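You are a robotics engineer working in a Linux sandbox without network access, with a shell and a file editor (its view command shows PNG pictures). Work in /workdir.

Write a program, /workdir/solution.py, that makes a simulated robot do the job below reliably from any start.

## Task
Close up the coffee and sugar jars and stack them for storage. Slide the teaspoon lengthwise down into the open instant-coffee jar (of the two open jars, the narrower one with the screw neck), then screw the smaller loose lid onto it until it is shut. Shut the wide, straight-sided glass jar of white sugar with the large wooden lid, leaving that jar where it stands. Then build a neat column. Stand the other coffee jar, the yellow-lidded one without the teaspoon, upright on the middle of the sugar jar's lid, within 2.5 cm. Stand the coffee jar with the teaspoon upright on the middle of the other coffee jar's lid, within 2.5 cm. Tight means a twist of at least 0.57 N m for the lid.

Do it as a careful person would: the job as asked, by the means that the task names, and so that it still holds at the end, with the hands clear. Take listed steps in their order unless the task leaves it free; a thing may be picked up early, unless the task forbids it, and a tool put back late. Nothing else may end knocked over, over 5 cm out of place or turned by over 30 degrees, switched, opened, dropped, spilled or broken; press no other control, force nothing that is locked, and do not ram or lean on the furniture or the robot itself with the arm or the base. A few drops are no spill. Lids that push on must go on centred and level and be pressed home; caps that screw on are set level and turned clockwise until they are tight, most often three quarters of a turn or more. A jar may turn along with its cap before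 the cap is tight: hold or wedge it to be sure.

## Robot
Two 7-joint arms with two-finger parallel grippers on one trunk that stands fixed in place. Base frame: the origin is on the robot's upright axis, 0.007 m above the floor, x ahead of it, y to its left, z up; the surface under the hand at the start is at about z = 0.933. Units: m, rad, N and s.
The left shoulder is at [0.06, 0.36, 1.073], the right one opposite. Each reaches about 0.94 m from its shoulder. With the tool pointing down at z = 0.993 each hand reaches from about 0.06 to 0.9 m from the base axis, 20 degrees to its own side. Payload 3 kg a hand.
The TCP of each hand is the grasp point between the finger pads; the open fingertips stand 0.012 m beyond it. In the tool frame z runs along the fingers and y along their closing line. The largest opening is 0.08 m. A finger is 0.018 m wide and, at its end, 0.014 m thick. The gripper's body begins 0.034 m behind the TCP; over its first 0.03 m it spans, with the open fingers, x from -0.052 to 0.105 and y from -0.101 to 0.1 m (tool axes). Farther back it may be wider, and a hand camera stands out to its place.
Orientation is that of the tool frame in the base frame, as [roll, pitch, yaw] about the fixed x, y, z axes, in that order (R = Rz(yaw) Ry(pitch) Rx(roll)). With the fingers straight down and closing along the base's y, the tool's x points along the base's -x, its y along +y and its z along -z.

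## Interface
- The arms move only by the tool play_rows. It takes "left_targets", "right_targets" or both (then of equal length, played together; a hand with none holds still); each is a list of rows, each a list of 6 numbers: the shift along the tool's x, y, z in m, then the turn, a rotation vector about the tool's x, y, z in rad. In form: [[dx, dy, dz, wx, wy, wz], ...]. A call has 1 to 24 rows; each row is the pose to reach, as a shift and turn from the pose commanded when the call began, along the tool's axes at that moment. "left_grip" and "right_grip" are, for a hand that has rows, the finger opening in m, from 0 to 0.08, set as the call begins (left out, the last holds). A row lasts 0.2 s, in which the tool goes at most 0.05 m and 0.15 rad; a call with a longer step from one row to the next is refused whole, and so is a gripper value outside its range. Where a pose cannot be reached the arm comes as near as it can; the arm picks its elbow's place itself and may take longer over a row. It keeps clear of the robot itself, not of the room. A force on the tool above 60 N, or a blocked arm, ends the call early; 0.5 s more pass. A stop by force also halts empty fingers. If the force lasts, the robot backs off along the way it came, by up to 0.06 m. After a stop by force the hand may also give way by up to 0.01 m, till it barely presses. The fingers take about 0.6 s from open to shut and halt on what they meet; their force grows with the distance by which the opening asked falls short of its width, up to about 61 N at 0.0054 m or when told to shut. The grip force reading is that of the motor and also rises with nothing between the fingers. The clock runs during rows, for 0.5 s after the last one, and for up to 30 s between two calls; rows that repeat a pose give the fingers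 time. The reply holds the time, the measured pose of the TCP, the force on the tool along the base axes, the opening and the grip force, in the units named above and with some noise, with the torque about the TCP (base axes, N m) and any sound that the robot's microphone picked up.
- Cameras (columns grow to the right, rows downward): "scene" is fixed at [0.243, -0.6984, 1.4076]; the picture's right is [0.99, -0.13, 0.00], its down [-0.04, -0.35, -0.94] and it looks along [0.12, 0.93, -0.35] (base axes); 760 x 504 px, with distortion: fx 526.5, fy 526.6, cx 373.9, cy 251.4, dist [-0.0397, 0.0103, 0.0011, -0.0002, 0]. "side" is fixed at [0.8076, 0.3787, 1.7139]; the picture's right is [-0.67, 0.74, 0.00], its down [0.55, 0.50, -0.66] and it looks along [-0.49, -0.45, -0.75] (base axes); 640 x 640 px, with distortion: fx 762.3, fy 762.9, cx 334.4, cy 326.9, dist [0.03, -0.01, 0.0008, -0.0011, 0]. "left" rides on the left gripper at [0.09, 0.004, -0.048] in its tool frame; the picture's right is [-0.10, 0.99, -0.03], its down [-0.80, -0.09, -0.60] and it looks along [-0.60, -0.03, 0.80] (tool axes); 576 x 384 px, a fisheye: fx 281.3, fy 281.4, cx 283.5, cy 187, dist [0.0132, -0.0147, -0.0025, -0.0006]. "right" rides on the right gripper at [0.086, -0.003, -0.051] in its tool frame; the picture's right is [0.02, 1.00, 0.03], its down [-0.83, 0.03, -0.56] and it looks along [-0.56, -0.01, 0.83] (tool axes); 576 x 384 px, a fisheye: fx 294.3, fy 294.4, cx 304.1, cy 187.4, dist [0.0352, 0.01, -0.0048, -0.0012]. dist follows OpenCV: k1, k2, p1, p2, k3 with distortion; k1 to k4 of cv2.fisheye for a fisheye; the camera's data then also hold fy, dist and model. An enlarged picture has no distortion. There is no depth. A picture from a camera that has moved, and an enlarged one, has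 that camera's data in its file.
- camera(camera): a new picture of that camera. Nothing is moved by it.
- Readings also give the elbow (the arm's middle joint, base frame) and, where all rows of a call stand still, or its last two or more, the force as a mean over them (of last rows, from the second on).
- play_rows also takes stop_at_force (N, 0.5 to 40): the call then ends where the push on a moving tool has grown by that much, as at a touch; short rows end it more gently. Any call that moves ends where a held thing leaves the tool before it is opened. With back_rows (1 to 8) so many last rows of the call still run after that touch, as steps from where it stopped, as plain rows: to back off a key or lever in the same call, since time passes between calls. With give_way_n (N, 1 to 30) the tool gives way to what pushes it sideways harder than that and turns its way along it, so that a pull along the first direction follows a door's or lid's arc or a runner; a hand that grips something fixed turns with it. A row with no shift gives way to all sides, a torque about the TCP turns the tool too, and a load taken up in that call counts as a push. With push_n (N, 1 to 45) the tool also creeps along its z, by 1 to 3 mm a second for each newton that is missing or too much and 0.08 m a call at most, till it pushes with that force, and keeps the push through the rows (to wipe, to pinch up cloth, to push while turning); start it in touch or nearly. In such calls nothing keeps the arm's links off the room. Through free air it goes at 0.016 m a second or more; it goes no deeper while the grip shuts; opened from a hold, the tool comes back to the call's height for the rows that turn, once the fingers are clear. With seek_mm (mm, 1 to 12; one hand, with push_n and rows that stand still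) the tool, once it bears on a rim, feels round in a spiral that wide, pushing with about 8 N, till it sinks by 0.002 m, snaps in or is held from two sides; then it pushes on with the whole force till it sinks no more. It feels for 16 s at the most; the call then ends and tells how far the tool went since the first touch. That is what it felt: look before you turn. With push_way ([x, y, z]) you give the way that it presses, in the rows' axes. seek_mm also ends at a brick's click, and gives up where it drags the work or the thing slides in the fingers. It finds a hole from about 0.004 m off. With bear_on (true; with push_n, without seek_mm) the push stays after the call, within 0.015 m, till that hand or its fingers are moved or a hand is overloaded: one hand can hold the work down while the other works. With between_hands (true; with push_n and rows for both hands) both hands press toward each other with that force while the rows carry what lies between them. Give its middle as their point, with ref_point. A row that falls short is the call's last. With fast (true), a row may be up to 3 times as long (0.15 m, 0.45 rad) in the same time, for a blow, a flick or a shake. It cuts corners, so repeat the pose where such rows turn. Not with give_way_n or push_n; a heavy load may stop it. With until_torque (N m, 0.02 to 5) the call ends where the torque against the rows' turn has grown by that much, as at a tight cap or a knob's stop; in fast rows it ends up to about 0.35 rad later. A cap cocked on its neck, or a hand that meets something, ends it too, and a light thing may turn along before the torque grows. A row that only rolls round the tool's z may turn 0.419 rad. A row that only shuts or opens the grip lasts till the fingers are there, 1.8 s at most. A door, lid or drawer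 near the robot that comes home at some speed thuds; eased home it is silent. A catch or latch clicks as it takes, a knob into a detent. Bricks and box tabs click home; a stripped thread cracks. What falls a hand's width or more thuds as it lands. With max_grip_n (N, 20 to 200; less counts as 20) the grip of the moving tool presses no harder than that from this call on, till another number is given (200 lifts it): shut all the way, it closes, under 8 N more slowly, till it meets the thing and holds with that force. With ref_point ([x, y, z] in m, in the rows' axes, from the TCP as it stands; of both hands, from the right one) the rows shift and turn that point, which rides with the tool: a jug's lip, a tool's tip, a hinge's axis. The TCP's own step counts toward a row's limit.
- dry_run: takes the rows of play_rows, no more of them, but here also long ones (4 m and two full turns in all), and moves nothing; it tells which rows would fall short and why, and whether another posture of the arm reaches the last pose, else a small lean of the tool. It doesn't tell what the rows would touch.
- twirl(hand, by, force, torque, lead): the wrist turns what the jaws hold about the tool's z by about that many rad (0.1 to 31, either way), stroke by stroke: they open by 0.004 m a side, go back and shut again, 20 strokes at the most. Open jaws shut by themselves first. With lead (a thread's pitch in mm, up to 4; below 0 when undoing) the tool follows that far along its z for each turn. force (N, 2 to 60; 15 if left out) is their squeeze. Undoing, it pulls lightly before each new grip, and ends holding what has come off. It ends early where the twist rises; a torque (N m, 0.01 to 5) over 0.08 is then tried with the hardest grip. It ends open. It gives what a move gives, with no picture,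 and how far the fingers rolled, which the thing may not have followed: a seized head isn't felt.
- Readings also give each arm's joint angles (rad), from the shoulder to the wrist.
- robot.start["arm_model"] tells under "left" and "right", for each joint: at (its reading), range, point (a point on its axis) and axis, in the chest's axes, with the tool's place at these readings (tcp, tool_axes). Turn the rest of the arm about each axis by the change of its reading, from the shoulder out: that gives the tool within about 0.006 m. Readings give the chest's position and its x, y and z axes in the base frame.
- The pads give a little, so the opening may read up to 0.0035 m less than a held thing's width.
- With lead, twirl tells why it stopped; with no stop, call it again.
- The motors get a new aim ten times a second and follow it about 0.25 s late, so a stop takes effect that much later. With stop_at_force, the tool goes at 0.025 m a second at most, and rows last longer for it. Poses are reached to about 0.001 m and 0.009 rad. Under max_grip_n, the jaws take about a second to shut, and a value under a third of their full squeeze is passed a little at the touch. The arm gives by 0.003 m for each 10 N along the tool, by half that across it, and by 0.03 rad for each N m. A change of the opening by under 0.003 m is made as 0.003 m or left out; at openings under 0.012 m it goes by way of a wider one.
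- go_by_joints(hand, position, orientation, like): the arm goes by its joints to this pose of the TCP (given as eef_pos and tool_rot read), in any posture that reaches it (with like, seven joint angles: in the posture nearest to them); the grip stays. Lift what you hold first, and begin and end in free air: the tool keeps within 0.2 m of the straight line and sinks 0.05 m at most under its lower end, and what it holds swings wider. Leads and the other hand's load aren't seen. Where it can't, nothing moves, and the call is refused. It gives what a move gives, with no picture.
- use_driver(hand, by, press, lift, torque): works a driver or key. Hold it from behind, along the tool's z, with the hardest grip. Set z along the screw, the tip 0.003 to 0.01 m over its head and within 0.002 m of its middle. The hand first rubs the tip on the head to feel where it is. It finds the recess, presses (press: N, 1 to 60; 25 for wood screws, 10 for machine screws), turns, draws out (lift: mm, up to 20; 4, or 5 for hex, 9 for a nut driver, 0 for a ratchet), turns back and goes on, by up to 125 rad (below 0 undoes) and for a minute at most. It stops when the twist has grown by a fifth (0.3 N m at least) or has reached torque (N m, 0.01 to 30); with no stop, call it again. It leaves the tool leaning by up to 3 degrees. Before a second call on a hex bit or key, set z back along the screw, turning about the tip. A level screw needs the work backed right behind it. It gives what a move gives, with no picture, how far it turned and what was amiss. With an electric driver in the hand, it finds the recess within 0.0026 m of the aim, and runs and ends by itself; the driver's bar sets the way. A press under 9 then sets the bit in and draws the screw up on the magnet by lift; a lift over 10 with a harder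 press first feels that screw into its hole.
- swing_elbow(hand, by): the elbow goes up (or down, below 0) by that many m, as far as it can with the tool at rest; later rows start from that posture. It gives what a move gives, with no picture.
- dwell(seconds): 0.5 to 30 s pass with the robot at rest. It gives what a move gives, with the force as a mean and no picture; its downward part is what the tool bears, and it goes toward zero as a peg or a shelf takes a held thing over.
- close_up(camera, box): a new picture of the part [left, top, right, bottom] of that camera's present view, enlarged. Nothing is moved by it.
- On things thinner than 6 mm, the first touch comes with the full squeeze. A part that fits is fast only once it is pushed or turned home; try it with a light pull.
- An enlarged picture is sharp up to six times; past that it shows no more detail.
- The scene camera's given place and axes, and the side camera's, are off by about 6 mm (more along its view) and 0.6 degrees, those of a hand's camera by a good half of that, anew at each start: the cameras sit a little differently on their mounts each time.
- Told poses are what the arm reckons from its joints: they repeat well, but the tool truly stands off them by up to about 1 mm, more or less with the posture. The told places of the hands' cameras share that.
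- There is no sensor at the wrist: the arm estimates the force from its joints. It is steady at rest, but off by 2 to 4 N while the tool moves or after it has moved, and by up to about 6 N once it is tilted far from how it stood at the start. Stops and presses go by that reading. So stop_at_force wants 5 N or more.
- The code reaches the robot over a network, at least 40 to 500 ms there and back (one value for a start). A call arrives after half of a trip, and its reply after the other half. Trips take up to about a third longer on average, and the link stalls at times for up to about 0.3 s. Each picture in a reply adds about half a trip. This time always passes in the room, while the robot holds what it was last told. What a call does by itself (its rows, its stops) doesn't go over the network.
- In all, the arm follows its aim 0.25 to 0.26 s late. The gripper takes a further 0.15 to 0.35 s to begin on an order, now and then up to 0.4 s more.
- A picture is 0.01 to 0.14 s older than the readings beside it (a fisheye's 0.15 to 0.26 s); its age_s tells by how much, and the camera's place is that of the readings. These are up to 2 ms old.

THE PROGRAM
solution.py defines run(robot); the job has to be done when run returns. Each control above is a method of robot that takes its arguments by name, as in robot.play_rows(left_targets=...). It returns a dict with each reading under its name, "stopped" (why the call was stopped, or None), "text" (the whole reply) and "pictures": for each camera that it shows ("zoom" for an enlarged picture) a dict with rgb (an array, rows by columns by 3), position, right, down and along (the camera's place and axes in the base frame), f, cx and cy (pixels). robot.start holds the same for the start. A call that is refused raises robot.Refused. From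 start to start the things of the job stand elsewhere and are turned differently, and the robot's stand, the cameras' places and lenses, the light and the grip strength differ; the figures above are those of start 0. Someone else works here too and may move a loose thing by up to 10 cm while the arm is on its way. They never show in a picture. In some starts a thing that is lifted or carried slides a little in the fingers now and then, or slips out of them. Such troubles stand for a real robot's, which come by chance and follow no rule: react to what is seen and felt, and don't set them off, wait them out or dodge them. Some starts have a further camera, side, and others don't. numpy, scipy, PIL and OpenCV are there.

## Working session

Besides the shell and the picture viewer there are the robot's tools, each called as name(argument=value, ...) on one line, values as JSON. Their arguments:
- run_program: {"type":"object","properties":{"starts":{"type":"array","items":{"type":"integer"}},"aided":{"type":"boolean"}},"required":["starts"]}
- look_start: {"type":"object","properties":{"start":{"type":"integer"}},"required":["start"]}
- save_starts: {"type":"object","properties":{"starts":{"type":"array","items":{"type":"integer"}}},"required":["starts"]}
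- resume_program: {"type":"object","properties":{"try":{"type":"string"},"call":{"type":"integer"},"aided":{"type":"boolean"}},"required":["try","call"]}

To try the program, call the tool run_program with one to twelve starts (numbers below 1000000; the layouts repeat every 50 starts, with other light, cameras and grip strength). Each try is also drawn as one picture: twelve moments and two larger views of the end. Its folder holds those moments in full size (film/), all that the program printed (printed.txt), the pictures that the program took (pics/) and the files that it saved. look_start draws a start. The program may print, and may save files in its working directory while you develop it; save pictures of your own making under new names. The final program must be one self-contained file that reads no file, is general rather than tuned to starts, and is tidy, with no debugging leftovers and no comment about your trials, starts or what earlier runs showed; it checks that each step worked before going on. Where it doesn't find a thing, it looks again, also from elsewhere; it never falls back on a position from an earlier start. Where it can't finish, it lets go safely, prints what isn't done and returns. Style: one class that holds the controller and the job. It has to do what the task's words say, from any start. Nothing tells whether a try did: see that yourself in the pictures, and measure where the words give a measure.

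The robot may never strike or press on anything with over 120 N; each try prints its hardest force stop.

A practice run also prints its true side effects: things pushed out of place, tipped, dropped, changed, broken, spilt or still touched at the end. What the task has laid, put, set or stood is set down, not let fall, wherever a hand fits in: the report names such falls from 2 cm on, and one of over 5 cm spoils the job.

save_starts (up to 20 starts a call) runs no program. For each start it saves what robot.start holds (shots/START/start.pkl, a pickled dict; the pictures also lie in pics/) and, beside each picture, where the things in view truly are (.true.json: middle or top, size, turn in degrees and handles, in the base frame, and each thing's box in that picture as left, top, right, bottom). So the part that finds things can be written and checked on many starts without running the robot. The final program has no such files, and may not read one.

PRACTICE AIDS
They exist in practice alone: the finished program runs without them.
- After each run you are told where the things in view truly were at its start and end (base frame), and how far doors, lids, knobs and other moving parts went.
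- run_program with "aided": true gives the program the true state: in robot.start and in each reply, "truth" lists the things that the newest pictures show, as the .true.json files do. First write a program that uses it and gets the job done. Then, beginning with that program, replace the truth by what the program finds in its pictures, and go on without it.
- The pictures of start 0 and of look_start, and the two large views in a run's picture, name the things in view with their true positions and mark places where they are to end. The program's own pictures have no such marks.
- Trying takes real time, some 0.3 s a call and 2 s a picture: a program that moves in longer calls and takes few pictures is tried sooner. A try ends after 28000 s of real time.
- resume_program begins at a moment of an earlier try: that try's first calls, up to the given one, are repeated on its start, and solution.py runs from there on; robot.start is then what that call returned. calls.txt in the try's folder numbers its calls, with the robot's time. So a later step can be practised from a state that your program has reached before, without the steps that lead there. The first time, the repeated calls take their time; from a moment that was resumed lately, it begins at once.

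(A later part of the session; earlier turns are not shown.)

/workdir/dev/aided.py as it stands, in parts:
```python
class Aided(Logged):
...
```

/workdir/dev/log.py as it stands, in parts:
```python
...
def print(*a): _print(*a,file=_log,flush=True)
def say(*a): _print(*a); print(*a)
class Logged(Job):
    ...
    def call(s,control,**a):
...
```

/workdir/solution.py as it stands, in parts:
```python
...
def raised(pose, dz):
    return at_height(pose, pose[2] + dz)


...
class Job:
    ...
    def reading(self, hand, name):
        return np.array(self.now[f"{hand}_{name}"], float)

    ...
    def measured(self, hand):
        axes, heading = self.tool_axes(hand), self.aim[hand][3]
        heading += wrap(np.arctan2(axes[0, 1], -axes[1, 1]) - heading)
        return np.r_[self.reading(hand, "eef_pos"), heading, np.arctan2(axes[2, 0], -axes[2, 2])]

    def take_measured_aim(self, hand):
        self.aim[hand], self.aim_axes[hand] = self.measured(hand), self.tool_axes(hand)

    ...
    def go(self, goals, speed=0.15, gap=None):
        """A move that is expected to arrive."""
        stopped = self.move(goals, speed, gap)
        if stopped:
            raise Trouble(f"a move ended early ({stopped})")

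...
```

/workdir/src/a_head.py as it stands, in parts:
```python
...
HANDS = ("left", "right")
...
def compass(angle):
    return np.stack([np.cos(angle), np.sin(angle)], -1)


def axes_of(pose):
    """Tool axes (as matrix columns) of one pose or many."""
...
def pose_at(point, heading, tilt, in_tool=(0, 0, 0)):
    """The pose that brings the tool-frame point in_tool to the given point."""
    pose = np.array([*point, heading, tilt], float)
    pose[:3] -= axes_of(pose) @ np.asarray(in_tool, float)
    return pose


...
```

```bash
cd /workdir && echo --- 11; sed -n '/plan screw/,$p' runs/011_start11/log.txt | grep -v "spoon\|dwell\|~ cap" | sed 's/ Tz [-0-9.]* g [0-9.]*//g; s/play_r //' | cut -c1-150 | uniq; echo --- 13; sed -n '/== full/,$p' runs/011_start13/log.txt | grep -v "spoon\|dwell\|~ cap" | cut -c1-100 | head -22
```

```text
--- 11
  plan screw the cap on: best 0.22 ok 7/30 cpu 2
40 92s go_by_ l [0.6854 0.1956 1.2096] h452 t2 F[ 0.9  0.5 -0.9]  
41 95s go_by_ l [0.6122 0.1752 1.2396] h588 t0 F[ 1.  -0.3  0. ]  
42 98s l [0.6116 0.175  1.1622] h228 t0 F[ 0.7 -2.3  1.6]  
43 99s l [0.6119 0.1753 1.1301] h228 t0 F[ 0.6 -0.4  3. ]  
44 102s l [0.612  0.1754 1.1012] h228 t-0 F[ 0.7 -0.3  2.2] STOP stopped in row 14 (left hand): the force on the tool changed by as much as was asked;
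      ~ jar [0.611 0.174 1.021] yaw -126 tilt 1 z [0.939 1.104] in l [ 2. -0. 80.]
45 103s l [0.6119 0.175  1.1011] h228 t-0 F[-0.3 -0.7  7.9]  
      ~ jar [0.611 0.173 1.021] yaw -126 tilt 1 z [0.939 1.103] in l [ 2. -1. 80.]
46 107s l [0.6124 0.1746 1.1001] h144 t-0 F[ 1.1 -0.4  6.3]  
      ~ jar [0.611 0.174 1.021] yaw -128 tilt 0 z [0.939 1.103] in l [ 1. -1. 79.]
47 111s l [0.6128 0.1745 1.0987] h54 t-0 F[ 0.1 -0.2  7.6]  
      ~ jar [0.613 0.175 1.021] yaw -130 tilt 0 z [0.939 1.103] in l [ 1. -0. 78.]
48 114s l [0.6123 0.1748 1.0979] h-24 t-0 F[ 1.1 -2.1  8.1]  
      ~ jar [0.613 0.175 1.021] yaw -131 tilt 0 z [0.939 1.102] in l [ 1. -1. 77.]
49 116s l [0.6116 0.1755 1.1317] h-24 t0 F[-0.4 -0.9 -2.7]  
      ~ jar [0.612 0.176 1.055] yaw -131 tilt 0 z [0.973 1.137] in l [ 0. -1. 77.]
50 118s l [0.6119 0.1744 1.2917] h-24 t0 F[ 0.3 -1.2 -2.6]  
      ~ jar [0.613 0.175 1.215] yaw -131 tilt 1 z [1.133 1.297] in l [ 1. -1. 77.]
  plan hold the jar with both hands: best -0.38 ok 27/60 cpu 2
51 122s l [0.512  0.022  1.3163] h59 t0 F[ 1.8 -0.1 -2.2]  
      ~ jar [0.511 0.023 1.239] yaw -48 tilt 1 z [1.158 1.321] in l [ 0. -1. 77.]
52 125s l [ 0.4203 -0.1197  1.3397] h136 t0 F[ 2.   0.2 -1.7]  
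      ~ jar [ 0.419 -0.12   1.262] yaw 30 tilt 0 z [1.181 1.344] in l [ 1. -1. 78.]
53 129s go_by_ r [ 0.5262 -0.2213  1.2512] h316 t-90 F[-1.2 -1.6  1. ]  
      ~ jar [ 0.419 -0.121  1.262] yaw 30 tilt 0 z [1.18  1.344] in l [ 1. -1. 77.]
54 132s r [ 0.4248 -0.1252  1.2508] h316 t-90 F[-1.8 -2.1 -0.1]  
55 134s r [ 0.4245 -0.1255  1.2507] h316 t-90 F[-2.2 -2.8 -0.2]  
      ~ jar [ 0.42  -0.12   1.262] yaw 30 tilt 0 z [1.181 1.344] in l [ 1. -1. 77.] in r [-11.  -1.   7.]
57 141s l [ 0.4202 -0.1195  1.3391] h118 t-0 F[ 0.6 -1.  -1.1] | r [ 0.4243 -0.1248  1.2512] h316 t-90 F[-1.6 -2.5  0.6]  
      ~ jar [ 0.419 -0.12   1.263] yaw 30 tilt 0 z [1.181 1.344] in l [ 0. -1. 76.] in r [-12.   0.   7.]
58 143s l [ 0.4205 -0.12    1.3391] h113 t-0 F[ 0.8 -0.3 -3.4] | r [ 0.4246 -0.125   1.2512] h316 t-90 F[-1.  -2.6 -0.2] STOP stopped in row 6 (left h
      ~ jar [ 0.42  -0.12   1.263] yaw 29 tilt 0 z [1.181 1.344] in l [ 0. -1. 76.] in r [-12.  -0.   7.]
torque 0.06999999999999995
61 146s l [ 0.4207 -0.12    1.3391] h113 t0 F[ 0.4  0.6 -3.6] | r [ 0.4248 -0.1251  1.2512] h316 t-90 F[-0.6 -2.8 -0.4]  
torque 0.30500000000000005
64 149s l [ 0.4208 -0.1206  1.3388] h112 t0 F[ 1.8 -0.4 -3. ] | r [ 0.4249 -0.1256  1.2509] h315 t-90 F[-1.9 -1.   0.3]  
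      ~ jar [ 0.42  -0.12   1.262] yaw 29 tilt 0 z [1.181 1.344] in l [ 1. -1. 77.] in r [-11.  -1.   7.]
      ~ jar [ 0.42  -0.12   1.263] yaw 29 tilt 0 z [1.181 1.344] in l [ 0. -1. 76.] in r [-12.  -0.   7.]
torque 0.5399999999999999
67 153s l [ 0.421  -0.1201  1.339 ] h111 t0 F[ 2.5 -2.3 -2.7] | r [ 0.4248 -0.1252  1.2511] h315 t-90 F[-2.   0.1  1.3]  
      ~ jar [ 0.42  -0.12   1.262] yaw 28 tilt 0 z [1.181 1.344] in l [ 0. -1. 77.] in r [-11.  -0.   7.]
      ~ jar [ 0.42  -0.12   1.263] yaw 28 tilt 0 z [1.181 1.344] in l [ 0. -1. 76.] in r [-12.  -0.   7.]
torque 0.86
70 156s l [ 0.4209 -0.1198  1.339 ] h111 t-0 F[ 1.4 -0.8 -3.3] | r [ 0.4248 -0.1251  1.251 ] h314 t-90 F[-1.7 -1.2  0.5]  
      ~ jar [ 0.42  -0.12   1.262] yaw 28 tilt 0 z [1.181 1.344] in l [ 0. -1. 77.] in r [-11.  -0.   7.]
      ~ jar [ 0.42  -0.12   1.263] yaw 28 tilt 0 z [1.181 1.344] in l [ 0. -1. 76.] in r [-12.  -0.   7.]
torque 1.13
      ~ jar [ 0.42  -0.12   1.263] yaw 27 tilt 0 z [1.181 1.344] in l [ 0. -1. 76.] in r [-12.  -0.   7.]
73 160s l [ 0.4204 -0.1202  1.3395] h110 t0 F[ 0.4 -1.2 -1.4] | r [ 0.4243 -0.1247  1.2514] h316 t-90 F[-1.6 -2.7 -0.4]  
      ~ jar [ 0.419 -0.12   1.263] yaw 27 tilt 0 z [1.181 1.345] in l [ 1. -1. 77.] in r [-12.   0.   7.]
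74 163s r [ 0.5255 -0.2217  1.251 ] h316 t-90 F[-1.3 -1.5  0.6]  
      ~ jar [ 0.419 -0.12   1.263] yaw 27 tilt 1 z [1.181 1.345] in l [ 0. -1. 76.]
  plan park an arm: best 0.18 ok 4/4 cpu 2
75 166s go_by_ r [ 0.3597 -0.5005  1.3888] h151 t-0 F[-0.3  0.1  0.1]  
  plan put the jar down: best 0.00 ok 11/13 cpu 2
76 170s l [0.6117 0.1754 1.2918] h110 t0 F[ 1.7 -1.9 -2.4]  
      ~ jar [0.611 0.175 1.215] yaw 27 tilt 1 z [1.133 1.297] in l [-0. -1. 77.]
77 174s l [0.6116 0.1755 1.1172] h110 t0 F[ 1.2  0.4 -1.1]  
      ~ jar [0.611 0.176 1.041] yaw 27 tilt 0 z [0.959 1.123] in l [ 1. -0. 76.]
78 177s l [0.6117 0.1751 1.0975] h110 t0 F[ 0.4 -0.9 -1.1] STOP stopped in row 10 (left hand): the force on the tool changed by as much as was asked; 
      ~ jar [0.611 0.175 1.021] yaw 27 tilt 0 z [0.939 1.103] in l [ 0. -1. 76.]
79 178s l [0.6112 0.1756 1.0973] h110 t0 F[ 1.1 -1.1 -0.6]  
      ~ jar [0.604 0.173 1.021] yaw 26 tilt 0 z [0.939 1.102] in l [ 0. -8. 76.]
80 180s l [0.6111 0.1752 1.1568] h110 t0 F[ 1.8 -0.6 -1.7]  
      ~ jar [0.602 0.172 1.021] yaw 27 tilt 0 z [0.939 1.102]
== sugar
81 182s l [0.6112 0.1754 1.2395] h110 t0 F[ 1.5 -1.  -1. ]  
  plan take the wooden lid: best 10.11 ok 2/882 cpu 4
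82 185s go_by_ l [0.6499 0.0989 1.1847] h83 t-21 F[ 0.6 -0.1  0.2]  
83 187s go_by_ l [ 0.6243 -0.0583  1.1691] h50 t-28 F[2.4 0.6 0.1]  
84 188s l [ 0.6242 -0.0582  1.1693] h50 t-28 F[2.5 0.4 0.1]  
85 190s go_by_ r [ 0.5514 -0.1757  1.2395] h230 t-28 F[-0.9 -1.1  0.2]  
86 192s r [ 0.5514 -0.1758  1.2394] h230 t-28 F[-0.9 -1.   0.1]  
87 195s l [ 0.6423 -0.0681  1.0347] h50 t-28 F[0.6 0.3 2.3] | r [ 0.5517 -0.1759  1.0345] h230 t-28 F[-1.4 -0.6  1.1]  
  MOVED 87 jar [-0.01  -0.003  0.   ]
88 198s l [ 0.6249 -0.0583  1.1697] h50 t-28 F[ 2.1  0.8 -0.9] | r [ 0.5517 -0.1762  1.2388] h230 t-28 F[-1.3  0.1 -0.8]  
  plan take the wooden lid: best 10.01 ok 2/882 cpu 6
  plan park an arm: best 0.13 ok 4/4 cpu 6
89 202s go_by_ r [ 0.3608 -0.5001  1.3894] h152 t-0 F[ 0.  -0.6 -0.3]  
90 203s go_by_ l [ 0.6245 -0.0584  1.169 ] h50 t-28 F[ 2.  -0.1  0.3]  
91 204s l [ 0.6245 -0.0584  1.169 ] h50 t-28 F[2.  0.1 0.3]  
92 207s go_by_ r [ 0.552  -0.1758  1.2392] h230 t-28 F[ 0.  -0.7  0.2]  
93 208s r [ 0.552  -0.1759  1.2392] h230 t-28 F[-0.1 -0.7  0.2]  
94 211s l [ 0.642  -0.0674  1.0347] h50 t-28 F[ 1.2 -0.8  1.3] | r [ 0.5515 -0.1758  1.0341] h230 t-28 F[-0.6 -0.8  0.2]  
95 214s l [ 0.6419 -0.0679  0.9643] h50 t-28 F[2.3 1.3 1. ] | r [ 0.5515 -0.176   0.9644] h230 t-28 F[-0.7 -0.4 -0.6]  
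96 216s l [ 0.6344 -0.0772  0.9654] h50 t-28 F[8.1 6.1 0.2] | r [ 0.5618 -0.1651  0.9638] h230 t-28 F[-7.3 -7.7  0.4]  
      ~ wood [ 0.598 -0.121  0.952] yaw -73 tilt 0 z [0.939 0.966] in l [-44.   0.  38.] in r [-45.   1.  37.]
97 217s l [ 0.6349 -0.0765  0.9945] h50 t-28 F[ 9.   7.6 -1.1] | r [ 0.5622 -0.1644  0.9938] h230 t-28 F[-8.7 -8.1 -1.9]  
      ~ wood [ 0.598 -0.121  0.982] yaw -73 tilt 0 z [0.969 0.995] in l [-45.   0.  38.] in r [-44.   1.  37.]
98 220s l [ 0.6346 -0.0769  1.1598] h50 t-28 F[ 8.7  7.4 -2.7] | r [ 0.5618 -0.1647  1.1592] h230 t-28 F[-9.3 -9.1 -0.5]  
      ~ wood [ 0.598 -0.121  1.147] yaw -73 tilt 0 z [1.134 1.16 ] in l [-45.  -0.  38.] in r [-45.   0.  37.]
99 224s l [ 0.702  -0.2013  1.152 ] h84 t-56 F[ 0.1 -1.2 -0.2] | r [ 0.6915 -0.3088  1.1516] h264 t-57 F[-1.5  0.   0.6]  ['heard: thud']
      ~ wood [ 0.653 -0.162  0.952] yaw 24 tilt 180 z [0.939 0.965]
100 225s l [ 0.702  -0.2014  1.1325] h84 t-56 F[1.2 0.6 2.1] | r [ 0.6918 -0.3091  1.1323] h264 t-57 F[-1.7 -2.1  0.6]  
101 230s l [ 0.7017 -0.201   1.109 ] h84 t-56 F[ 1.   0.6 -0.4] | r [ 0.6916 -0.31    1.1095] h264 t-57 F[-0.9 -1.2  2.1] STOP stopped in row 15 (righ
102 232s l [ 0.7053 -0.166   1.1089] h84 t-56 F[ 0.9  0.8 -0.3] | r [ 0.6879 -0.3444  1.1094] h264 t-57 F[-1.2 -1.   0.8]  
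103 233s l [ 0.7057 -0.1657  1.1521] h84 t-56 F[ 0.6  0.5 -1.3] | r [ 0.6883 -0.3446  1.152 ] h264 t-57 F[-1.2 -1.4  0.8]  
104 235s r [ 0.6883 -0.3447  1.2397] h265 t-57 F[-0.2 -0.4  0.4]  
  plan press the lid home: best 0.12 ok 12/24 cpu 6
  plan park an arm: best 0.25 ok 4/4 cpu 6
105 237s go_by_ l [0.6261 0.178  1.3394] h134 t-21 F[ 0.4 -1.2 -0.6]  
106 239s go_by_ l [0.36   0.5005 1.3892] h209 t0 F[ 1.9 -1.9  0.5]  
107 241s go_by_ r [ 0.6972 -0.2557  1.2388] h300 t0 F[-0.9 -0.2  0.3]  
108 242s r [ 0.6965 -0.255   1.2391] h300 t0 F[-0.3 -0.3  0.1]  
109 244s r [ 0.6971 -0.255   1.1709] h300 t0 F[-1.3 -1.4  0.3]  
110 245s r [ 0.6969 -0.2549  1.1564] h300 t0 F[-1.  -0.9 -0.1]  
111 248s r [ 0.6972 -0.2549  1.1193] h300 t0 F[-0.7 -1.2  0.4]  
TROUBLE 111 nothing was felt under the right hand (None)
--- 13
== full
112 282s play_r r [ 0.7338 -0.2325  1.2095] h300 t-0 F[ 0.8  0.  -2.7] Tz 0.01 g 0.04  
  plan take the full coffee jar: best 0.65 ok 12/360 cpu 6
113 285s go_by_ r [ 0.6855 -0.0832  1.2397] h330 t25 F[ 1.5 -0.1 -0.2] Tz 0.08 g 0.04  
114 286s play_r r [ 0.6854 -0.0832  1.2398] h330 t25 F[ 1.3 -0.4 -0.2] Tz 0.04 g 0.08  
115 289s play_r r [ 0.6859 -0.083   1.1671] h330 t25 F[ 1.5 -0.2 -0.8] Tz 0.1 g 0.08  
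116 292s play_r r [ 0.6858 -0.0833  1.0974] h330 t25 F[ 0.6 -0.5  0.7] Tz 0.15 g 0.08  
117 294s play_r r [ 0.6857 -0.0836  1.0967] h330 t25 F[ 0.8 -0.6  0.4] Tz 0.18 g 0.0653  
118 296s play_r r [ 0.6857 -0.0835  1.1272] h330 t25 F[ 0.   0.4 -6.9] Tz -0.1 g 0.0653  
      ~ full [ 0.687 -0.084  1.052] yaw -149 tilt 0 z [0.97  1.133] in r [-30.  -0.  69.]
119 299s play_r r [ 0.6856 -0.0835  1.3035] h330 t25 F[ 2.  -1.1 -6.1] Tz 0.0 g 0.0653  
      ~ full [ 0.686 -0.084  1.228] yaw -150 tilt 0 z [1.146 1.31 ] in r [-31.   0.  69.]
120 301s play_r r [ 0.7331 -0.2326  1.304 ] h330 t25 F[ 0.1  0.5 -5.2] Tz -0.07 g 0.0653  
      ~ full [ 0.734 -0.233  1.229] yaw -150 tilt 0 z [1.147 1.31 ] in r [-31.  -0.  68.]
121 302s play_r r [ 0.7326 -0.2326  1.2937] h330 t25 F[ 0.6 -0.3 -5.1] Tz 0.18 g 0.0653  
      ~ full [ 0.733 -0.233  1.218] yaw -150 tilt 0 z [1.137 1.3  ] in r [-31.   0.  69.]
122 305s play_r r [ 0.7326 -0.2318  1.2847] h330 t25 F[ 1.   0.2 -3.8] Tz -0.02 g 0.0653 STOP stoppe
      ~ full [ 0.733 -0.232  1.209] yaw -150 tilt 0 z [1.128 1.291] in r [-32.  -0.  69.]
123 306s play_r r [ 0.7328 -0.2324  1.285 ] h330 t25 F[ 0.9 -0.2 -1.1] Tz -0.04 g 0.08  
      ~ full [ 0.725 -0.225  1.205] yaw -154 tilt 6 z [1.119 1.291] in r [-43.  -3.  68.]
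124 309s play_r r [ 0.7104 -0.2198  1.3586] h330 t25 F[ 0.6  0.6 -1.1] Tz -0.08 g 0.08  
== jar
```

```bash
cd /workdir && sed -n '/== jar/,$p' runs/011_start13/log.txt | grep -v "spoon\|dwell\|~ cap" | cut -c1-100 | tail -22; sed -n '/plan take the wooden/,/== full/p' runs/011_start13/log.txt | sed 's/ Tz [-0-9.]* g [0-9.]*//g; s/play_r //' | cut -c1-170 | tail -24
cat > dev/r1.py <<'EOF'
def run(robot):
    robot.start['arm_model']=ARM; robot.start.setdefault('pictures',{}); robot.start['pictures']={'scene':{'position':[0,-2,2]}}
    j=Aided(robot); h='left'; j.held[h]='cap'
    here=j.aim[h].copy(); rim=here[2]
    for dx,dy in ((0,0),(1.5,0),(-1.5,0),(0,1.5),(0,-1.5),(0,2.5),(2.5,1),(-2.5,1)):
        p=here+[dx/1000,dy/1000,0,0,0]
        j.go({h:raised(p,0.003)},0.03)
        for dz in (-0.002,-0.004,-0.006):
            j.go({h:raised(p,dz)},0.02)
        say('peck',dx,dy,((j.measured(h)-here)[:3]*1000).round(1),j.reading(h,'contact_force'),j.reading(h,'torque'),j.tr['jar'][:5],j.tr['cap'][:2])
        j.go({h:raised(p,0.003)},0.03)
    for dx,dy in ((3,0),(0,-3)):
        p=here+[dx/1000,dy/1000,0,0,0]
        j.go({h:raised(p,0.002)},0.03)
        rep=j.call('play_rows',left_targets=[[0]*6]*3,push_n=10,seek_mm=5)
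        say('seek',dx,dy,((j.measured(h)-here)[:3]*1000).round(1),j.tr['jar'][:5],j.tr['cap'][:2],[l for l in rep['text'].split('\n') if not l.startswith(('left','right','chest','head'))])
        j.take_measured_aim(h); j.go({h:raised(j.aim[h],0.04)},0.03); j.take_measured_aim(h)
EOF
cat > dev/mk.sh <<'EOF'
#!/bin/bash
# usage: mk.sh extra.py...   (resume helper: includes ARM)
cd /workdir
( cat src/[a-f]_*.py dev/log.py dev/aided.py; python3 -c "
import pickle;print('ARM=',pickle.load(open('shots/0/start.pkl','rb'))['arm_model'])"; cat "$@" ) > solution.py
EOF
chmod +x dev/mk.sh; dev/mk.sh dev/r1.py
```

```text
133 334s play_r r [ 0.722  -0.2247  1.4667] h-10 t45 F[ 1.4  0.  -4.3] Tz -0.04 g 0.0646  
      ~ jar [ 0.726 -0.225  1.394] yaw 172 tilt 1 z [1.312 1.476] in r [-48.  -0.  54.]
134 335s play_r r [ 0.7219 -0.2244  1.4583] h-10 t45 F[ 1.2 -1.2 -4.2] Tz 0.22 g 0.0646  
      ~ jar [ 0.726 -0.225  1.386] yaw 172 tilt 1 z [1.304 1.468] in r [-48.   0.  54.]
135 338s play_r r [ 0.7214 -0.2246  1.4468] h-10 t45 F[ 1.1 -1.5 -3.1] Tz 0.12 g 0.0646 STOP stopped
      ~ jar [ 0.726 -0.225  1.375] yaw 172 tilt 0 z [1.293 1.456] in r [-48.  -1.  54.]
      ~ full [ 0.725 -0.224  1.205] yaw -154 tilt 6 z [1.119 1.291]
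136 340s play_r r [ 0.7212 -0.2243  1.4472] h-10 t45 F[ 1.2 -1.  -0.9] Tz 0.14 g 0.08  
      ~ wood [ 0.734 -0.234  1.112] yaw -90 tilt 6 z [1.092 1.133]
      ~ jar [ 0.719 -0.221  1.372] yaw 164 tilt 6 z [1.285 1.459] in r [-55.  -3.  51.]
      ~ full [ 0.723 -0.226  1.205] yaw -154 tilt 6 z [1.119 1.292]
137 342s play_r r [ 0.6803 -0.2173  1.5117] h-10 t45 F[ 0.6  0.2 -0.4] Tz -0.06 g 0.08  
      ~ wood [ 0.734 -0.233  1.112] yaw -90 tilt 6 z [1.092 1.132]
      ~ jar [ 0.723 -0.217  1.372] yaw 164 tilt 6 z [1.285 1.459]
      ~ full [ 0.725 -0.224  1.205] yaw -154 tilt 6 z [1.119 1.291]
  plan leave the column: best 3.29 ok 6/12 cpu 7
138 345s play_r r [ 0.5346 -0.3346  1.5111] h-10 t45 F[1.1 0.3 0. ] Tz 0.05 g 0.08  
      ~ jar [ 0.722 -0.217  1.372] yaw 164 tilt 6 z [1.285 1.459]
  plan park an arm: best 0.15 ok 4/4 cpu 7
139 348s go_by_ r [ 0.466  -0.4413  1.4405] h-110 t1 F[ 1.6  0.  -0.4] Tz -0.01 g 0.08  
140 352s go_by_ r [ 0.3599 -0.5005  1.3902] h-209 t-0 F[ 2.   0.5 -1.2] Tz 0.15 g 0.08  
DONE
      ~ wood [ 0.516 -0.242  0.983] yaw -89 tilt 2 z [0.968 0.997] in l [-46.   0.  35.] in r [-50.  -1.  26.]
97 249s l [ 0.4873 -0.1926  1.1593] h120 t-27 F[-6.8 12.7 -1.3] | r [ 0.542  -0.2895  1.165 ] h300 t-10 F[  8.2 -13.1  -1.9]  
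      ~ wood [ 0.516 -0.242  1.148] yaw -90 tilt 1 z [1.135 1.161] in l [-46.   0.  36.] in r [-51.  -1.  26.]
98 253s l [ 0.7073 -0.1842  1.1601] h120 t-28 F[-9.7 10.5 -1.8] | r [ 0.7608 -0.2814  1.1649] h299 t-10 F[ 10.2 -10.6  -0.6]  
      ~ wood [ 0.735 -0.234  1.148] yaw -90 tilt 0 z [1.135 1.161] in l [-45.  -1.  37.] in r [-50.  -1.  26.]
99 255s l [ 0.7074 -0.1842  1.1412] h120 t-28 F[-9.6 10.1 -0.7] | r [ 0.7609 -0.2813  1.1446] h299 t-10 F[  9.7 -10.3  -0.6]  
      ~ wood [ 0.735 -0.234  1.129] yaw -90 tilt 1 z [1.115 1.143] in l [-45.  -1.  37.] in r [-51.  -1.  24.]
100 258s l [ 0.7072 -0.1842  1.1236] h120 t-27 F[-3.3  4.1 -0.8] | r [ 0.7612 -0.2816  1.1332] h299 t-9 F[ 2.5 -3.1  0.8] STOP stopped in row 12 (right hand): the force o
      ~ wood [ 0.735 -0.234  1.114] yaw -90 tilt 3 z [1.097 1.131] in l [-46.  -0.  35.] in r [-50.  -0.  28.]
101 261s l [ 0.6897 -0.1549  1.1243] h120 t-28 F[ 0.8  0.5 -0.5] | r [ 0.7787 -0.3126  1.1277] h300 t-10 F[ 0.3 -0.1 -1.3]  
      ~ wood [ 0.734 -0.233  1.112] yaw -90 tilt 6 z [1.092 1.132] in l [-74.  -1.  53.] in r [-87.  -0.  31.]
102 262s l [ 0.6896 -0.1554  1.1607] h120 t-28 F[ 0.  -0.8 -0.9] | r [ 0.7788 -0.3126  1.1638] h300 t-10 F[-0.3 -0.2 -1.1]  
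  plan press the lid home: best 0.77 ok 12/24 cpu 5
  plan park an arm: best 0.19 ok 4/4 cpu 5
103 265s go_by_ l [0.6259 0.196  1.348 ] h162 t-14 F[ 0.7 -0.4 -0.9]  
104 268s go_by_ l [0.36   0.4996 1.3897] h209 t0 F[-0.3 -1.1  0.1]  
105 269s go_by_ r [ 0.7336 -0.2329  1.2093] h300 t0 F[ 0.8  0.3 -1.1]  
106 271s r [ 0.7334 -0.2316  1.2096] h300 t-0 F[ 0.8 -0.4 -0.8]  
107 273s r [ 0.7337 -0.2325  1.1717] h300 t0 F[ 0.4 -0.4 -0.1]  
108 274s r [ 0.7338 -0.2322  1.157 ] h300 t-0 F[-1.1  0.5  0.4]  
109 277s r [ 0.7339 -0.2321  1.1381] h300 t0 F[1.  0.6 0.2] STOP stopped in row 11 (right hand): the force on the tool changed by as much as was asked; the commanded pose
110 280s r [ 0.7337 -0.2321  1.1379] h300 t0 F[-0.9  0.2 16.8]  
111 281s r [ 0.7336 -0.2327  1.1716] h300 t-0 F[ 0.9 -0.6 -0.9]  
== full
```

resume_program(try="011_start29", call=44, aided=true)

```text
start 29: the program ran to its end; ended at 175 s after 46 calls; force stops 0; side effects: coffee jar/cap is still touched; picture: runs/012_start29/film.png
truly, at the start (base frame, m): teaspoon middle [0.297, 0.029, 0.952], turned -8.0 degrees; coffee jar top [0.269, 0.121, 0.948], turned -54.0 degrees; coffee jar middle [0.269, 0.121, 1.026], turned -54.0 degrees; glass storage jar middle [0.498, -0.097, 1.026], turned 128.0 degrees; coffee jar middle [0.553, 0.094, 1.026], turned -45.0 degrees; lid middle [0.331, -0.099, 0.957], turned -82.0 degrees; lid middle [0.553, 0.094, 1.098], turned -45.0 degrees; lid middle [0.515, 0.287, 0.957], turned -94.0 degrees
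truly, at the end (base frame, m): teaspoon middle [0.256, 0.124, 1.018], turned -24.0 degrees; coffee jar top [0.268, 0.119, 0.948], turned -52.0 degrees; coffee jar middle [0.268, 0.119, 1.026], turned -52.0 degrees; glass storage jar middle [0.498, -0.097, 1.026], turned 128.0 degrees; coffee jar middle [0.553, 0.094, 1.026], turned -45.0 degrees; lid middle [0.331, -0.099, 0.957], turned -82.0 degrees; lid middle [0.553, 0.094, 1.098], turned -45.0 degrees; lid middle [0.273, 0.116, 1.158], turned -69.0 degrees; enamel mug middle [0.37, -0.481, 0.984], turned -70.0 degrees
truly, parts that move: spray bottle trigger turns from 0 (shut) to 20 (open) degrees: -0 at the start, -0 to -0 on the way, -0 at the end
peck 0 0 [ 0.1 -0.4  0.1] [-2.4  0.9 14.7] [0.54 0.05 0.16] [  0.269   0.12    1.026 -53.      0.   ] [0.269 0.119]
peck 1.5 0 [1.5 0.1 0.2] [-2.9  0.6 15.4] [0.45 0.32 0.16] [  0.269   0.12    1.026 -53.      0.   ] [0.27 0.12]
peck -1.5 0 [-1.2 -0.3 -0.1] [-1.5  1.7 15.1] [0.37 0.17 0.22] [  0.269   0.12    1.026 -53.      0.   ] [0.268 0.119]
peck 0 1.5 [-0.1  1.2 -0.1] [-2.4  0.  13.9] [-0.21  0.09  0.15] [  0.269   0.12    1.026 -53.      0.   ] [0.269 0.121]
peck 0 -1.5 [ 0.3 -2.   0.5] [ 0.6  0.6 15.6] [0.39 0.32 0.23] [  0.269   0.12    1.026 -53.      0.   ] [0.269 0.118]
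peck 0 2.5 [ 0.4  2.3 -0.1] [-3.1 -0.5 14.4] [-0.15  0.11  0.14] [  0.269   0.12    1.026 -53.      0.   ] [0.269 0.122]
peck 2.5 1 [ 2.3  1.2 -0.3] [-2.8 -0.1 13.3] [-0.01  0.45  0.11] [  0.269   0.12    1.026 -53.      0.   ] [0.271 0.121]
peck -2.5 1 [-2.6  0.8  0.2] [-1.3  0.3 16. ] [ 0.25 -0.1   0.26] [  0.269   0.12    1.026 -54.      0.   ] [0.266 0.121]
seek 3 0 [4.9 4.5 0.6] [  0.269   0.121   1.026 -53.      1.   ] [0.274 0.124] ['t: 150.8', 'the left tool went since the first touch: [0.0021, 0.0046, 0.0004]']
seek 0 -3 [ 4.9 -4.2  0.5] [  0.269   0.119   1.026 -52.      1.   ] [0.273 0.116] ['t: 172.9', 'the left tool went since the first touch: [0.0048, -0.0006, 0.0]']
```

```bash
cd /workdir && cat > dev/r1.py <<'EOF'
def run(robot):
    robot.start['arm_model']=ARM; robot.start['pictures']={'scene':{'position':[0,-2,2]}}
    j=Aided(robot); h='left'; j.held[h]='cap'
    here=j.aim[h].copy(); rim=here[2]
    for rot in (0,8,16):
      for dx,dy in ((0,0.7),(0.8,0.7),(-0.8,0.7),(0,0),(0,1.5)):
        p=here+[dx/1000,dy/1000,0,np.radians(rot),0]
        j.go({h:raised(p,0.003)},0.03)
        j.go({h:raised(p,-0.004)},0.02)
        say('peck',rot,dx,dy,((j.measured(h)-here)[:3]*1000).round(1),j.reading(h,'contact_force')[2],j.reading(h,'torque')[:2],j.tr['jar'][[0,1,3]])
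        j.go({h:raised(p,0.003)},0.03)
    for dx,dy in ((0,-1),(2,0.5),(0,3.5)):
        p=here+[dx/1000,dy/1000,0,0,0]
        j.go({h:raised(p,0.003)},0.03); j.go({h:raised(p,-0.004)},0.02); p[3]-=0.7; j.go({h:raised(p,-0.004)},0.1)
        say('twist',dx,dy,((j.measured(h)-here)[:3]*1000).round(1),j.reading(h,'contact_force')[2],j.reading(h,'torque')[:2],j.tr['jar'][[0,1,3]])
        j.go({h:raised(p,0.003)},0.03)
EOF
dev/mk.sh dev/r1.py
```

```text
(no output)
```

resume_program(try="011_start29", call=44, aided=true)

```text
start 29: the program ran to its end; ended at 179 s after 59 calls; force stops 0; side effects: coffee jar/cap is still touched; picture: runs/013_start29/film.png
truly, at the start (base frame, m): teaspoon middle [0.297, 0.029, 0.952], turned -8.0 degrees; coffee jar top [0.269, 0.121, 0.948], turned -54.0 degrees; coffee jar middle [0.269, 0.121, 1.026], turned -54.0 degrees; glass storage jar middle [0.498, -0.097, 1.026], turned 128.0 degrees; coffee jar middle [0.553, 0.094, 1.026], turned -45.0 degrees; lid middle [0.331, -0.099, 0.957], turned -82.0 degrees; lid middle [0.553, 0.094, 1.098], turned -45.0 degrees; lid middle [0.515, 0.287, 0.957], turned -94.0 degrees
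truly, at the end (base frame, m): coffee jar top [0.269, 0.125, 0.948], turned -65.0 degrees; coffee jar middle [0.269, 0.125, 1.026], turned -65.0 degrees; glass storage jar middle [0.498, -0.097, 1.026], turned 128.0 degrees; coffee jar middle [0.553, 0.094, 1.026], turned -45.0 degrees; lid middle [0.331, -0.099, 0.957], turned -82.0 degrees; lid middle [0.553, 0.094, 1.098], turned -45.0 degrees; lid middle [0.269, 0.123, 1.123], turned -110.0 degrees; enamel mug middle [0.37, -0.481, 0.984], turned -70.0 degrees
peck 0 0 0.7 [ 0.2  0.9 -3.9] 1.4 [ 0.31 -0.04] [  0.269   0.12  -53.   ]
peck 0 0.8 0.7 [ 0.9  0.9 -4.1] 1.8 [0.31 0.01] [  0.269   0.12  -53.   ]
peck 0 -0.8 0.7 [-0.8  0.8 -4. ] 1.9 [ 0.21 -0.11] [  0.269   0.12  -53.   ]
peck 0 0 0 [ 0.1 -0.4  0.3] 11.6 [0.4 0.1] [  0.269   0.121 -53.   ]
peck 0 0 1.5 [-0.2  1.4 -0.1] 9.2 [-0.27 -0.02] [  0.269   0.12  -53.   ]
peck 8 0 0.7 [ 0.   0.9 -4.1] 2.3 [ 0.05 -0.03] [  0.269   0.12  -53.   ]
peck 8 0.8 0.7 [ 1.1  0.7 -3.8] 1.8 [0.13 0.07] [  0.269   0.12  -53.   ]
peck 8 -0.8 0.7 [-0.4  0.5 -0.1] 9.0 [ 0.11 -0.11] [  0.269   0.12  -53.   ]
peck 8 0 0 [-0.2  0.6 -3.4] 1.3 [0.11 0.21] [  0.269   0.12  -53.   ]
peck 8 0 1.5 [-0.1  1.4 -4.3] 2.1 [0.15 0.08] [  0.269   0.12  -53.   ]
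peck 16 0 0.7 [-0.1  0.7 -3.6] 1.2 [0.28 0.11] [  0.269   0.12  -53.   ]
peck 16 0.8 0.7 [ 0.9  0.6 -3.9] 1.8 [0.18 0.23] [  0.269   0.12  -53.   ]
peck 16 -0.8 0.7 [-0.6  0.6 -3.9] 2.4 [0.23 0.09] [  0.269   0.12  -53.   ]
peck 16 0 0 [-0.3  0.2 -3.9] 2.1 [ 0.35 -0.17] [  0.269   0.12  -53.   ]
peck 16 0 1.5 [-0.5  1.5 -3.9] 1.2 [0.15 0.02] [  0.269   0.12  -53.   ]
twist 0 -1 [-1.  -1.5  3. ] 18.5 [0.59 0.43] [  0.277   0.124 -54.   ]
twist 2 0.5 [ 1.9 -0.1  0.2] 10.0 [0.38 0.13] [  0.269   0.125 -65.   ]
twist 0 3.5 [-0.1  3.2 -3.9] 0.4 [0.2  0.15] [  0.269   0.124 -65.   ]
```

```bash
cd /workdir && cat > dev/r1.py <<'EOF'
def run(robot):
    robot.start['arm_model']=ARM; robot.start['pictures']={'scene':{'position':[0,-2,2]}}
    j=Aided(robot); h='left'; j.held[h]='cap'
    here=j.aim[h].copy(); rim=here[2]
    for dx,dy in ((0,2),(0,-2),(2,0),(-2,0),(2.5,2.5),(-2.5,-2.5),(2.5,-2.5),(-2.5,2.5),(0,4.5),(4.5,0),(-4.5,0)):
        j0=j.tr['jar'][:2].copy()
        p=np.r_[j0+[dx/1000,dy/1000],here[2:]]
        j.go({h:raised(p,0.008)},0.05)
        u=np.r_[compass(p[3]),0]; edge=np.array([-0.031,0,0.018]); E=p[:3]+axes_of(p)@edge; t=np.radians(10)
        for along,up,tilt in ((-0.005,0.004,t),(-0.005,-0.0035,t),(0.003,-0.004,t),(0.003,-0.005,0),(0,-0.008,0)):
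            j.go({h:pose_at(E+along*u+[0,0,up],p[3],tilt,edge)},0.02)
        say('lean',dx,dy,((j.measured(h)-here)[2]*1000).round(1),j.reading(h,'contact_force')[2],j.tr['jar'][4],end=' ') if 0 else None
        z=(j.measured(h)-here)[2]*1000; F=j.reading(h,'contact_force')[2]; tl=j.tr['jar'][4]
        j.go({h:raised(p,0.008)},0.03)
        say('lean',dx,dy,z.round(1),F,tl,((j.tr['jar'][:2]-j0)*1000).round(0))
EOF
dev/mk.sh dev/r1.py
```

```text
(no output)
```

resume_program(try="011_start29", call=44, aided=true)

```text
start 29: the program ran to its end; ended at 245 s after 77 calls; force stops 0; side effects: coffee jar/cap is still touched; picture: runs/014_start29/film.png
truly, at the start (base frame, m): teaspoon middle [0.297, 0.029, 0.952], turned -8.0 degrees; coffee jar top [0.269, 0.121, 0.948], turned -54.0 degrees; coffee jar middle [0.269, 0.121, 1.026], turned -54.0 degrees; glass storage jar middle [0.498, -0.097, 1.026], turned 128.0 degrees; coffee jar middle [0.553, 0.094, 1.026], turned -45.0 degrees; lid middle [0.331, -0.099, 0.957], turned -82.0 degrees; lid middle [0.553, 0.094, 1.098], turned -45.0 degrees; lid middle [0.515, 0.287, 0.957], turned -94.0 degrees
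truly, at the end (base frame, m): coffee jar top [0.267, 0.119, 0.948], turned -54.0 degrees; coffee jar middle [0.267, 0.119, 1.026], turned -54.0 degrees; glass storage jar middle [0.498, -0.097, 1.026], turned 128.0 degrees; coffee jar middle [0.553, 0.094, 1.026], turned -45.0 degrees; lid middle [0.331, -0.099, 0.957], turned -82.0 degrees; lid middle [0.553, 0.094, 1.098], turned -45.0 degrees; lid middle [0.262, 0.119, 1.128], turned -70.0 degrees; enamel mug middle [0.37, -0.481, 0.984], turned -70.0 degrees
lean 0 2 -7.7 2.0 0.0 [0. 1.]
lean 0 -2 -7.5 1.8 0.0 [0. 0.]
lean 2 0 -8.4 1.6 0.0 [0. 0.]
lean -2 0 -7.4 1.8 0.0 [-1.  0.]
lean 2.5 2.5 0.0 19.5 0.0 [0. 0.]
lean -2.5 -2.5 -8.2 1.5 1.0 [ 0. -1.]
lean 2.5 -2.5 0.5 19.3 0.0 [0. 0.]
lean -2.5 2.5 -0.1 18.1 0.0 [-1.  0.]
lean 0 4.5 0.5 20.0 0.0 [ 0. -1.]
lean 4.5 0 0.4 20.7 0.0 [0. 0.]
lean -4.5 0 -7.8 2.4 1.0 [0. 0.]
```

```bash
cd /workdir && cat > dev/r2.py <<'EOF'
def run(robot):
    robot.start['arm_model']=ARM; robot.start['pictures']={'scene':{'position':[0,-2,2]}}
    j=Aided(robot)
    base={h:j.aim[h]+[*(0.004*np.sign(j.aim[h][4])*compass(j.aim[h][3])),0,0,0] for h in HANDS}
    for h in HANDS: j.aim[h]=base[h].copy()
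    for dx,dy in ((-1,1.5),(0.5,1.5),(-1,3),(-3.5,1.5),(-1,-1),(2.5,1.5),(-1,5),(-6,1.5)):
        o=[]
        for dz in (0,-0.008,-0.012,-0.015,-0.018,-0.021,-0.023):
            j.go({h:base[h]+[dx/1000,dy/1000,dz,0,0] for h in HANDS},0.02)
            F=[j.reading(h,'contact_force')[2] for h in HANDS]
            if dz==0: o.append(str(((j.tr['wood']-j.tr['sugar'])[:2]*1000).round(0)))
            o.append(f"{F[0]:.0f},{F[1]:.0f} z{j.tr['wood'][2]*1000-1100:.0f} t{j.tr['wood'][4]:.0f} |")
            if sum(F)>10: break
        j.go({h:base[h]+[dx/1000,dy/1000,0,0,0] for h in HANDS},0.02)
        say(dx,dy,*o,j.tr['sugar'][:3])
EOF
dev/mk.sh dev/r2.py
```

```text
(no output)
```

resume_program(try="011_start13", call=99, aided=true)

```text
start 13: the program ran to its end; ended at 345 s after 61 calls; force stops 0; side effects: coffee jar/cap on the floor; jar/cap is still touched; picture: runs/015_start13/film.png
truly, at the start (base frame, m): teaspoon middle [0.495, 0.128, 0.947], turned -141.0 degrees; coffee jar top [0.637, 0.04, 0.944], turned -56.0 degrees; coffee jar middle [0.637, 0.04, 1.021], turned -56.0 degrees; glass storage jar middle [0.734, -0.232, 1.022], turned 46.0 degrees; coffee jar middle [0.687, -0.084, 1.021], turned -149.0 degrees; lid middle [0.515, -0.241, 0.953], turned -88.0 degrees; lid middle [0.687, -0.084, 1.093], turned -149.0 degrees
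truly, at the end (base frame, m): teaspoon middle [0.629, 0.045, 1.013], turned -26.0 degrees; coffee jar top [0.637, 0.04, 0.944], turned -55.0 degrees; coffee jar middle [0.637, 0.04, 1.021], turned -55.0 degrees; glass storage jar middle [0.734, -0.232, 1.022], turned 45.0 degrees; coffee jar middle [0.687, -0.084, 1.021], turned -149.0 degrees; lid middle [0.73, -0.233, 1.128], turned -92.0 degrees; lid middle [0.687, -0.084, 1.093], turned -149.0 degrees; saucer middle [0.814, -0.379, 0.949], turned -86.0 degrees; spray bottle trigger middle [0.969, -0.526, 1.165], turned to -0.0 degrees (shut 0.0, open 20.0); enamel mug middle [0.588, -0.54, 0.98], turned -64.0 degrees; spray bottle middle [0.984, -0.561, 1.075], turned -67.0 degrees; woven bamboo tray middle [1.132, -0.25, 0.979], turned -67.0 degrees
truly, parts that move: spray bottle trigger turns from 0 (shut) to 20 (open) degrees: -0 at the start, -0 to -0 on the way, -0 at the end
-1 1.5 [ 1. -2.] -2,-0 z15 t2 | -1,3 z12 t7 | 1,3 z12 t7 | 1,1 z12 t7 | 4,1 z12 t7 | 7,3 z12 t7 | [ 0.734 -0.232  1.022]
0.5 1.5 [ 2. -2.] -0,-2 z27 t11 | -2,-1 z19 t11 | -0,-0 z15 t11 | 2,-0 z13 t10 | 5,0 z13 t10 | 9,0 z13 t10 | 12,-0 z13 t10 | [ 0.734 -0.232  1.022]
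-1 3 [ 2. -1.] -1,-2 z26 t14 | -0,-1 z18 t14 | 0,-0 z15 t10 | 0,-1 z13 t8 | 3,-1 z12 t6 | 6,3 z12 t6 | 8,7 z12 t6 | [ 0.734 -0.232  1.022]
-3.5 1.5 [-2. -2.] -1,-1 z28 t8 | -1,0 z20 t8 | -2,-0 z16 t8 | -1,1 z14 t8 | 3,-0 z14 t6 | 5,4 z14 t6 | 8,6 z14 t6 | [ 0.734 -0.232  1.022]
-1 -1 [ 1. -4.] -1,-0 z29 t9 | -1,-0 z21 t8 | -0,-0 z16 t7 | 1,-1 z15 t6 | 6,-2 z15 t5 | 10,-1 z15 t5 | 12,-1 z15 t5 | [ 0.734 -0.232  1.022]
2.5 1.5 [ 4. -2.] -1,-2 z28 t7 | -1,-1 z21 t7 | -1,-1 z17 t7 | 3,-0 z16 t5 | 6,0 z15 t4 | 9,0 z15 t4 | 12,0 z15 t4 | [ 0.734 -0.232  1.022]
-1 5 [1. 2.] -1,-2 z29 t7 | -1,-2 z21 t7 | -1,-1 z16 t6 | -1,-1 z13 t6 | 2,1 z12 t5 | 6,6 z12 t5 | [ 0.734 -0.232  1.022]
-6 1.5 [-4. -2.] -2,-1 z29 t6 | -2,-0 z21 t6 | -1,-0 z18 t7 | 2,-1 z17 t9 | 5,2 z16 t8 | 10,6 z16 t9 | [ 0.734 -0.232  1.022]
```

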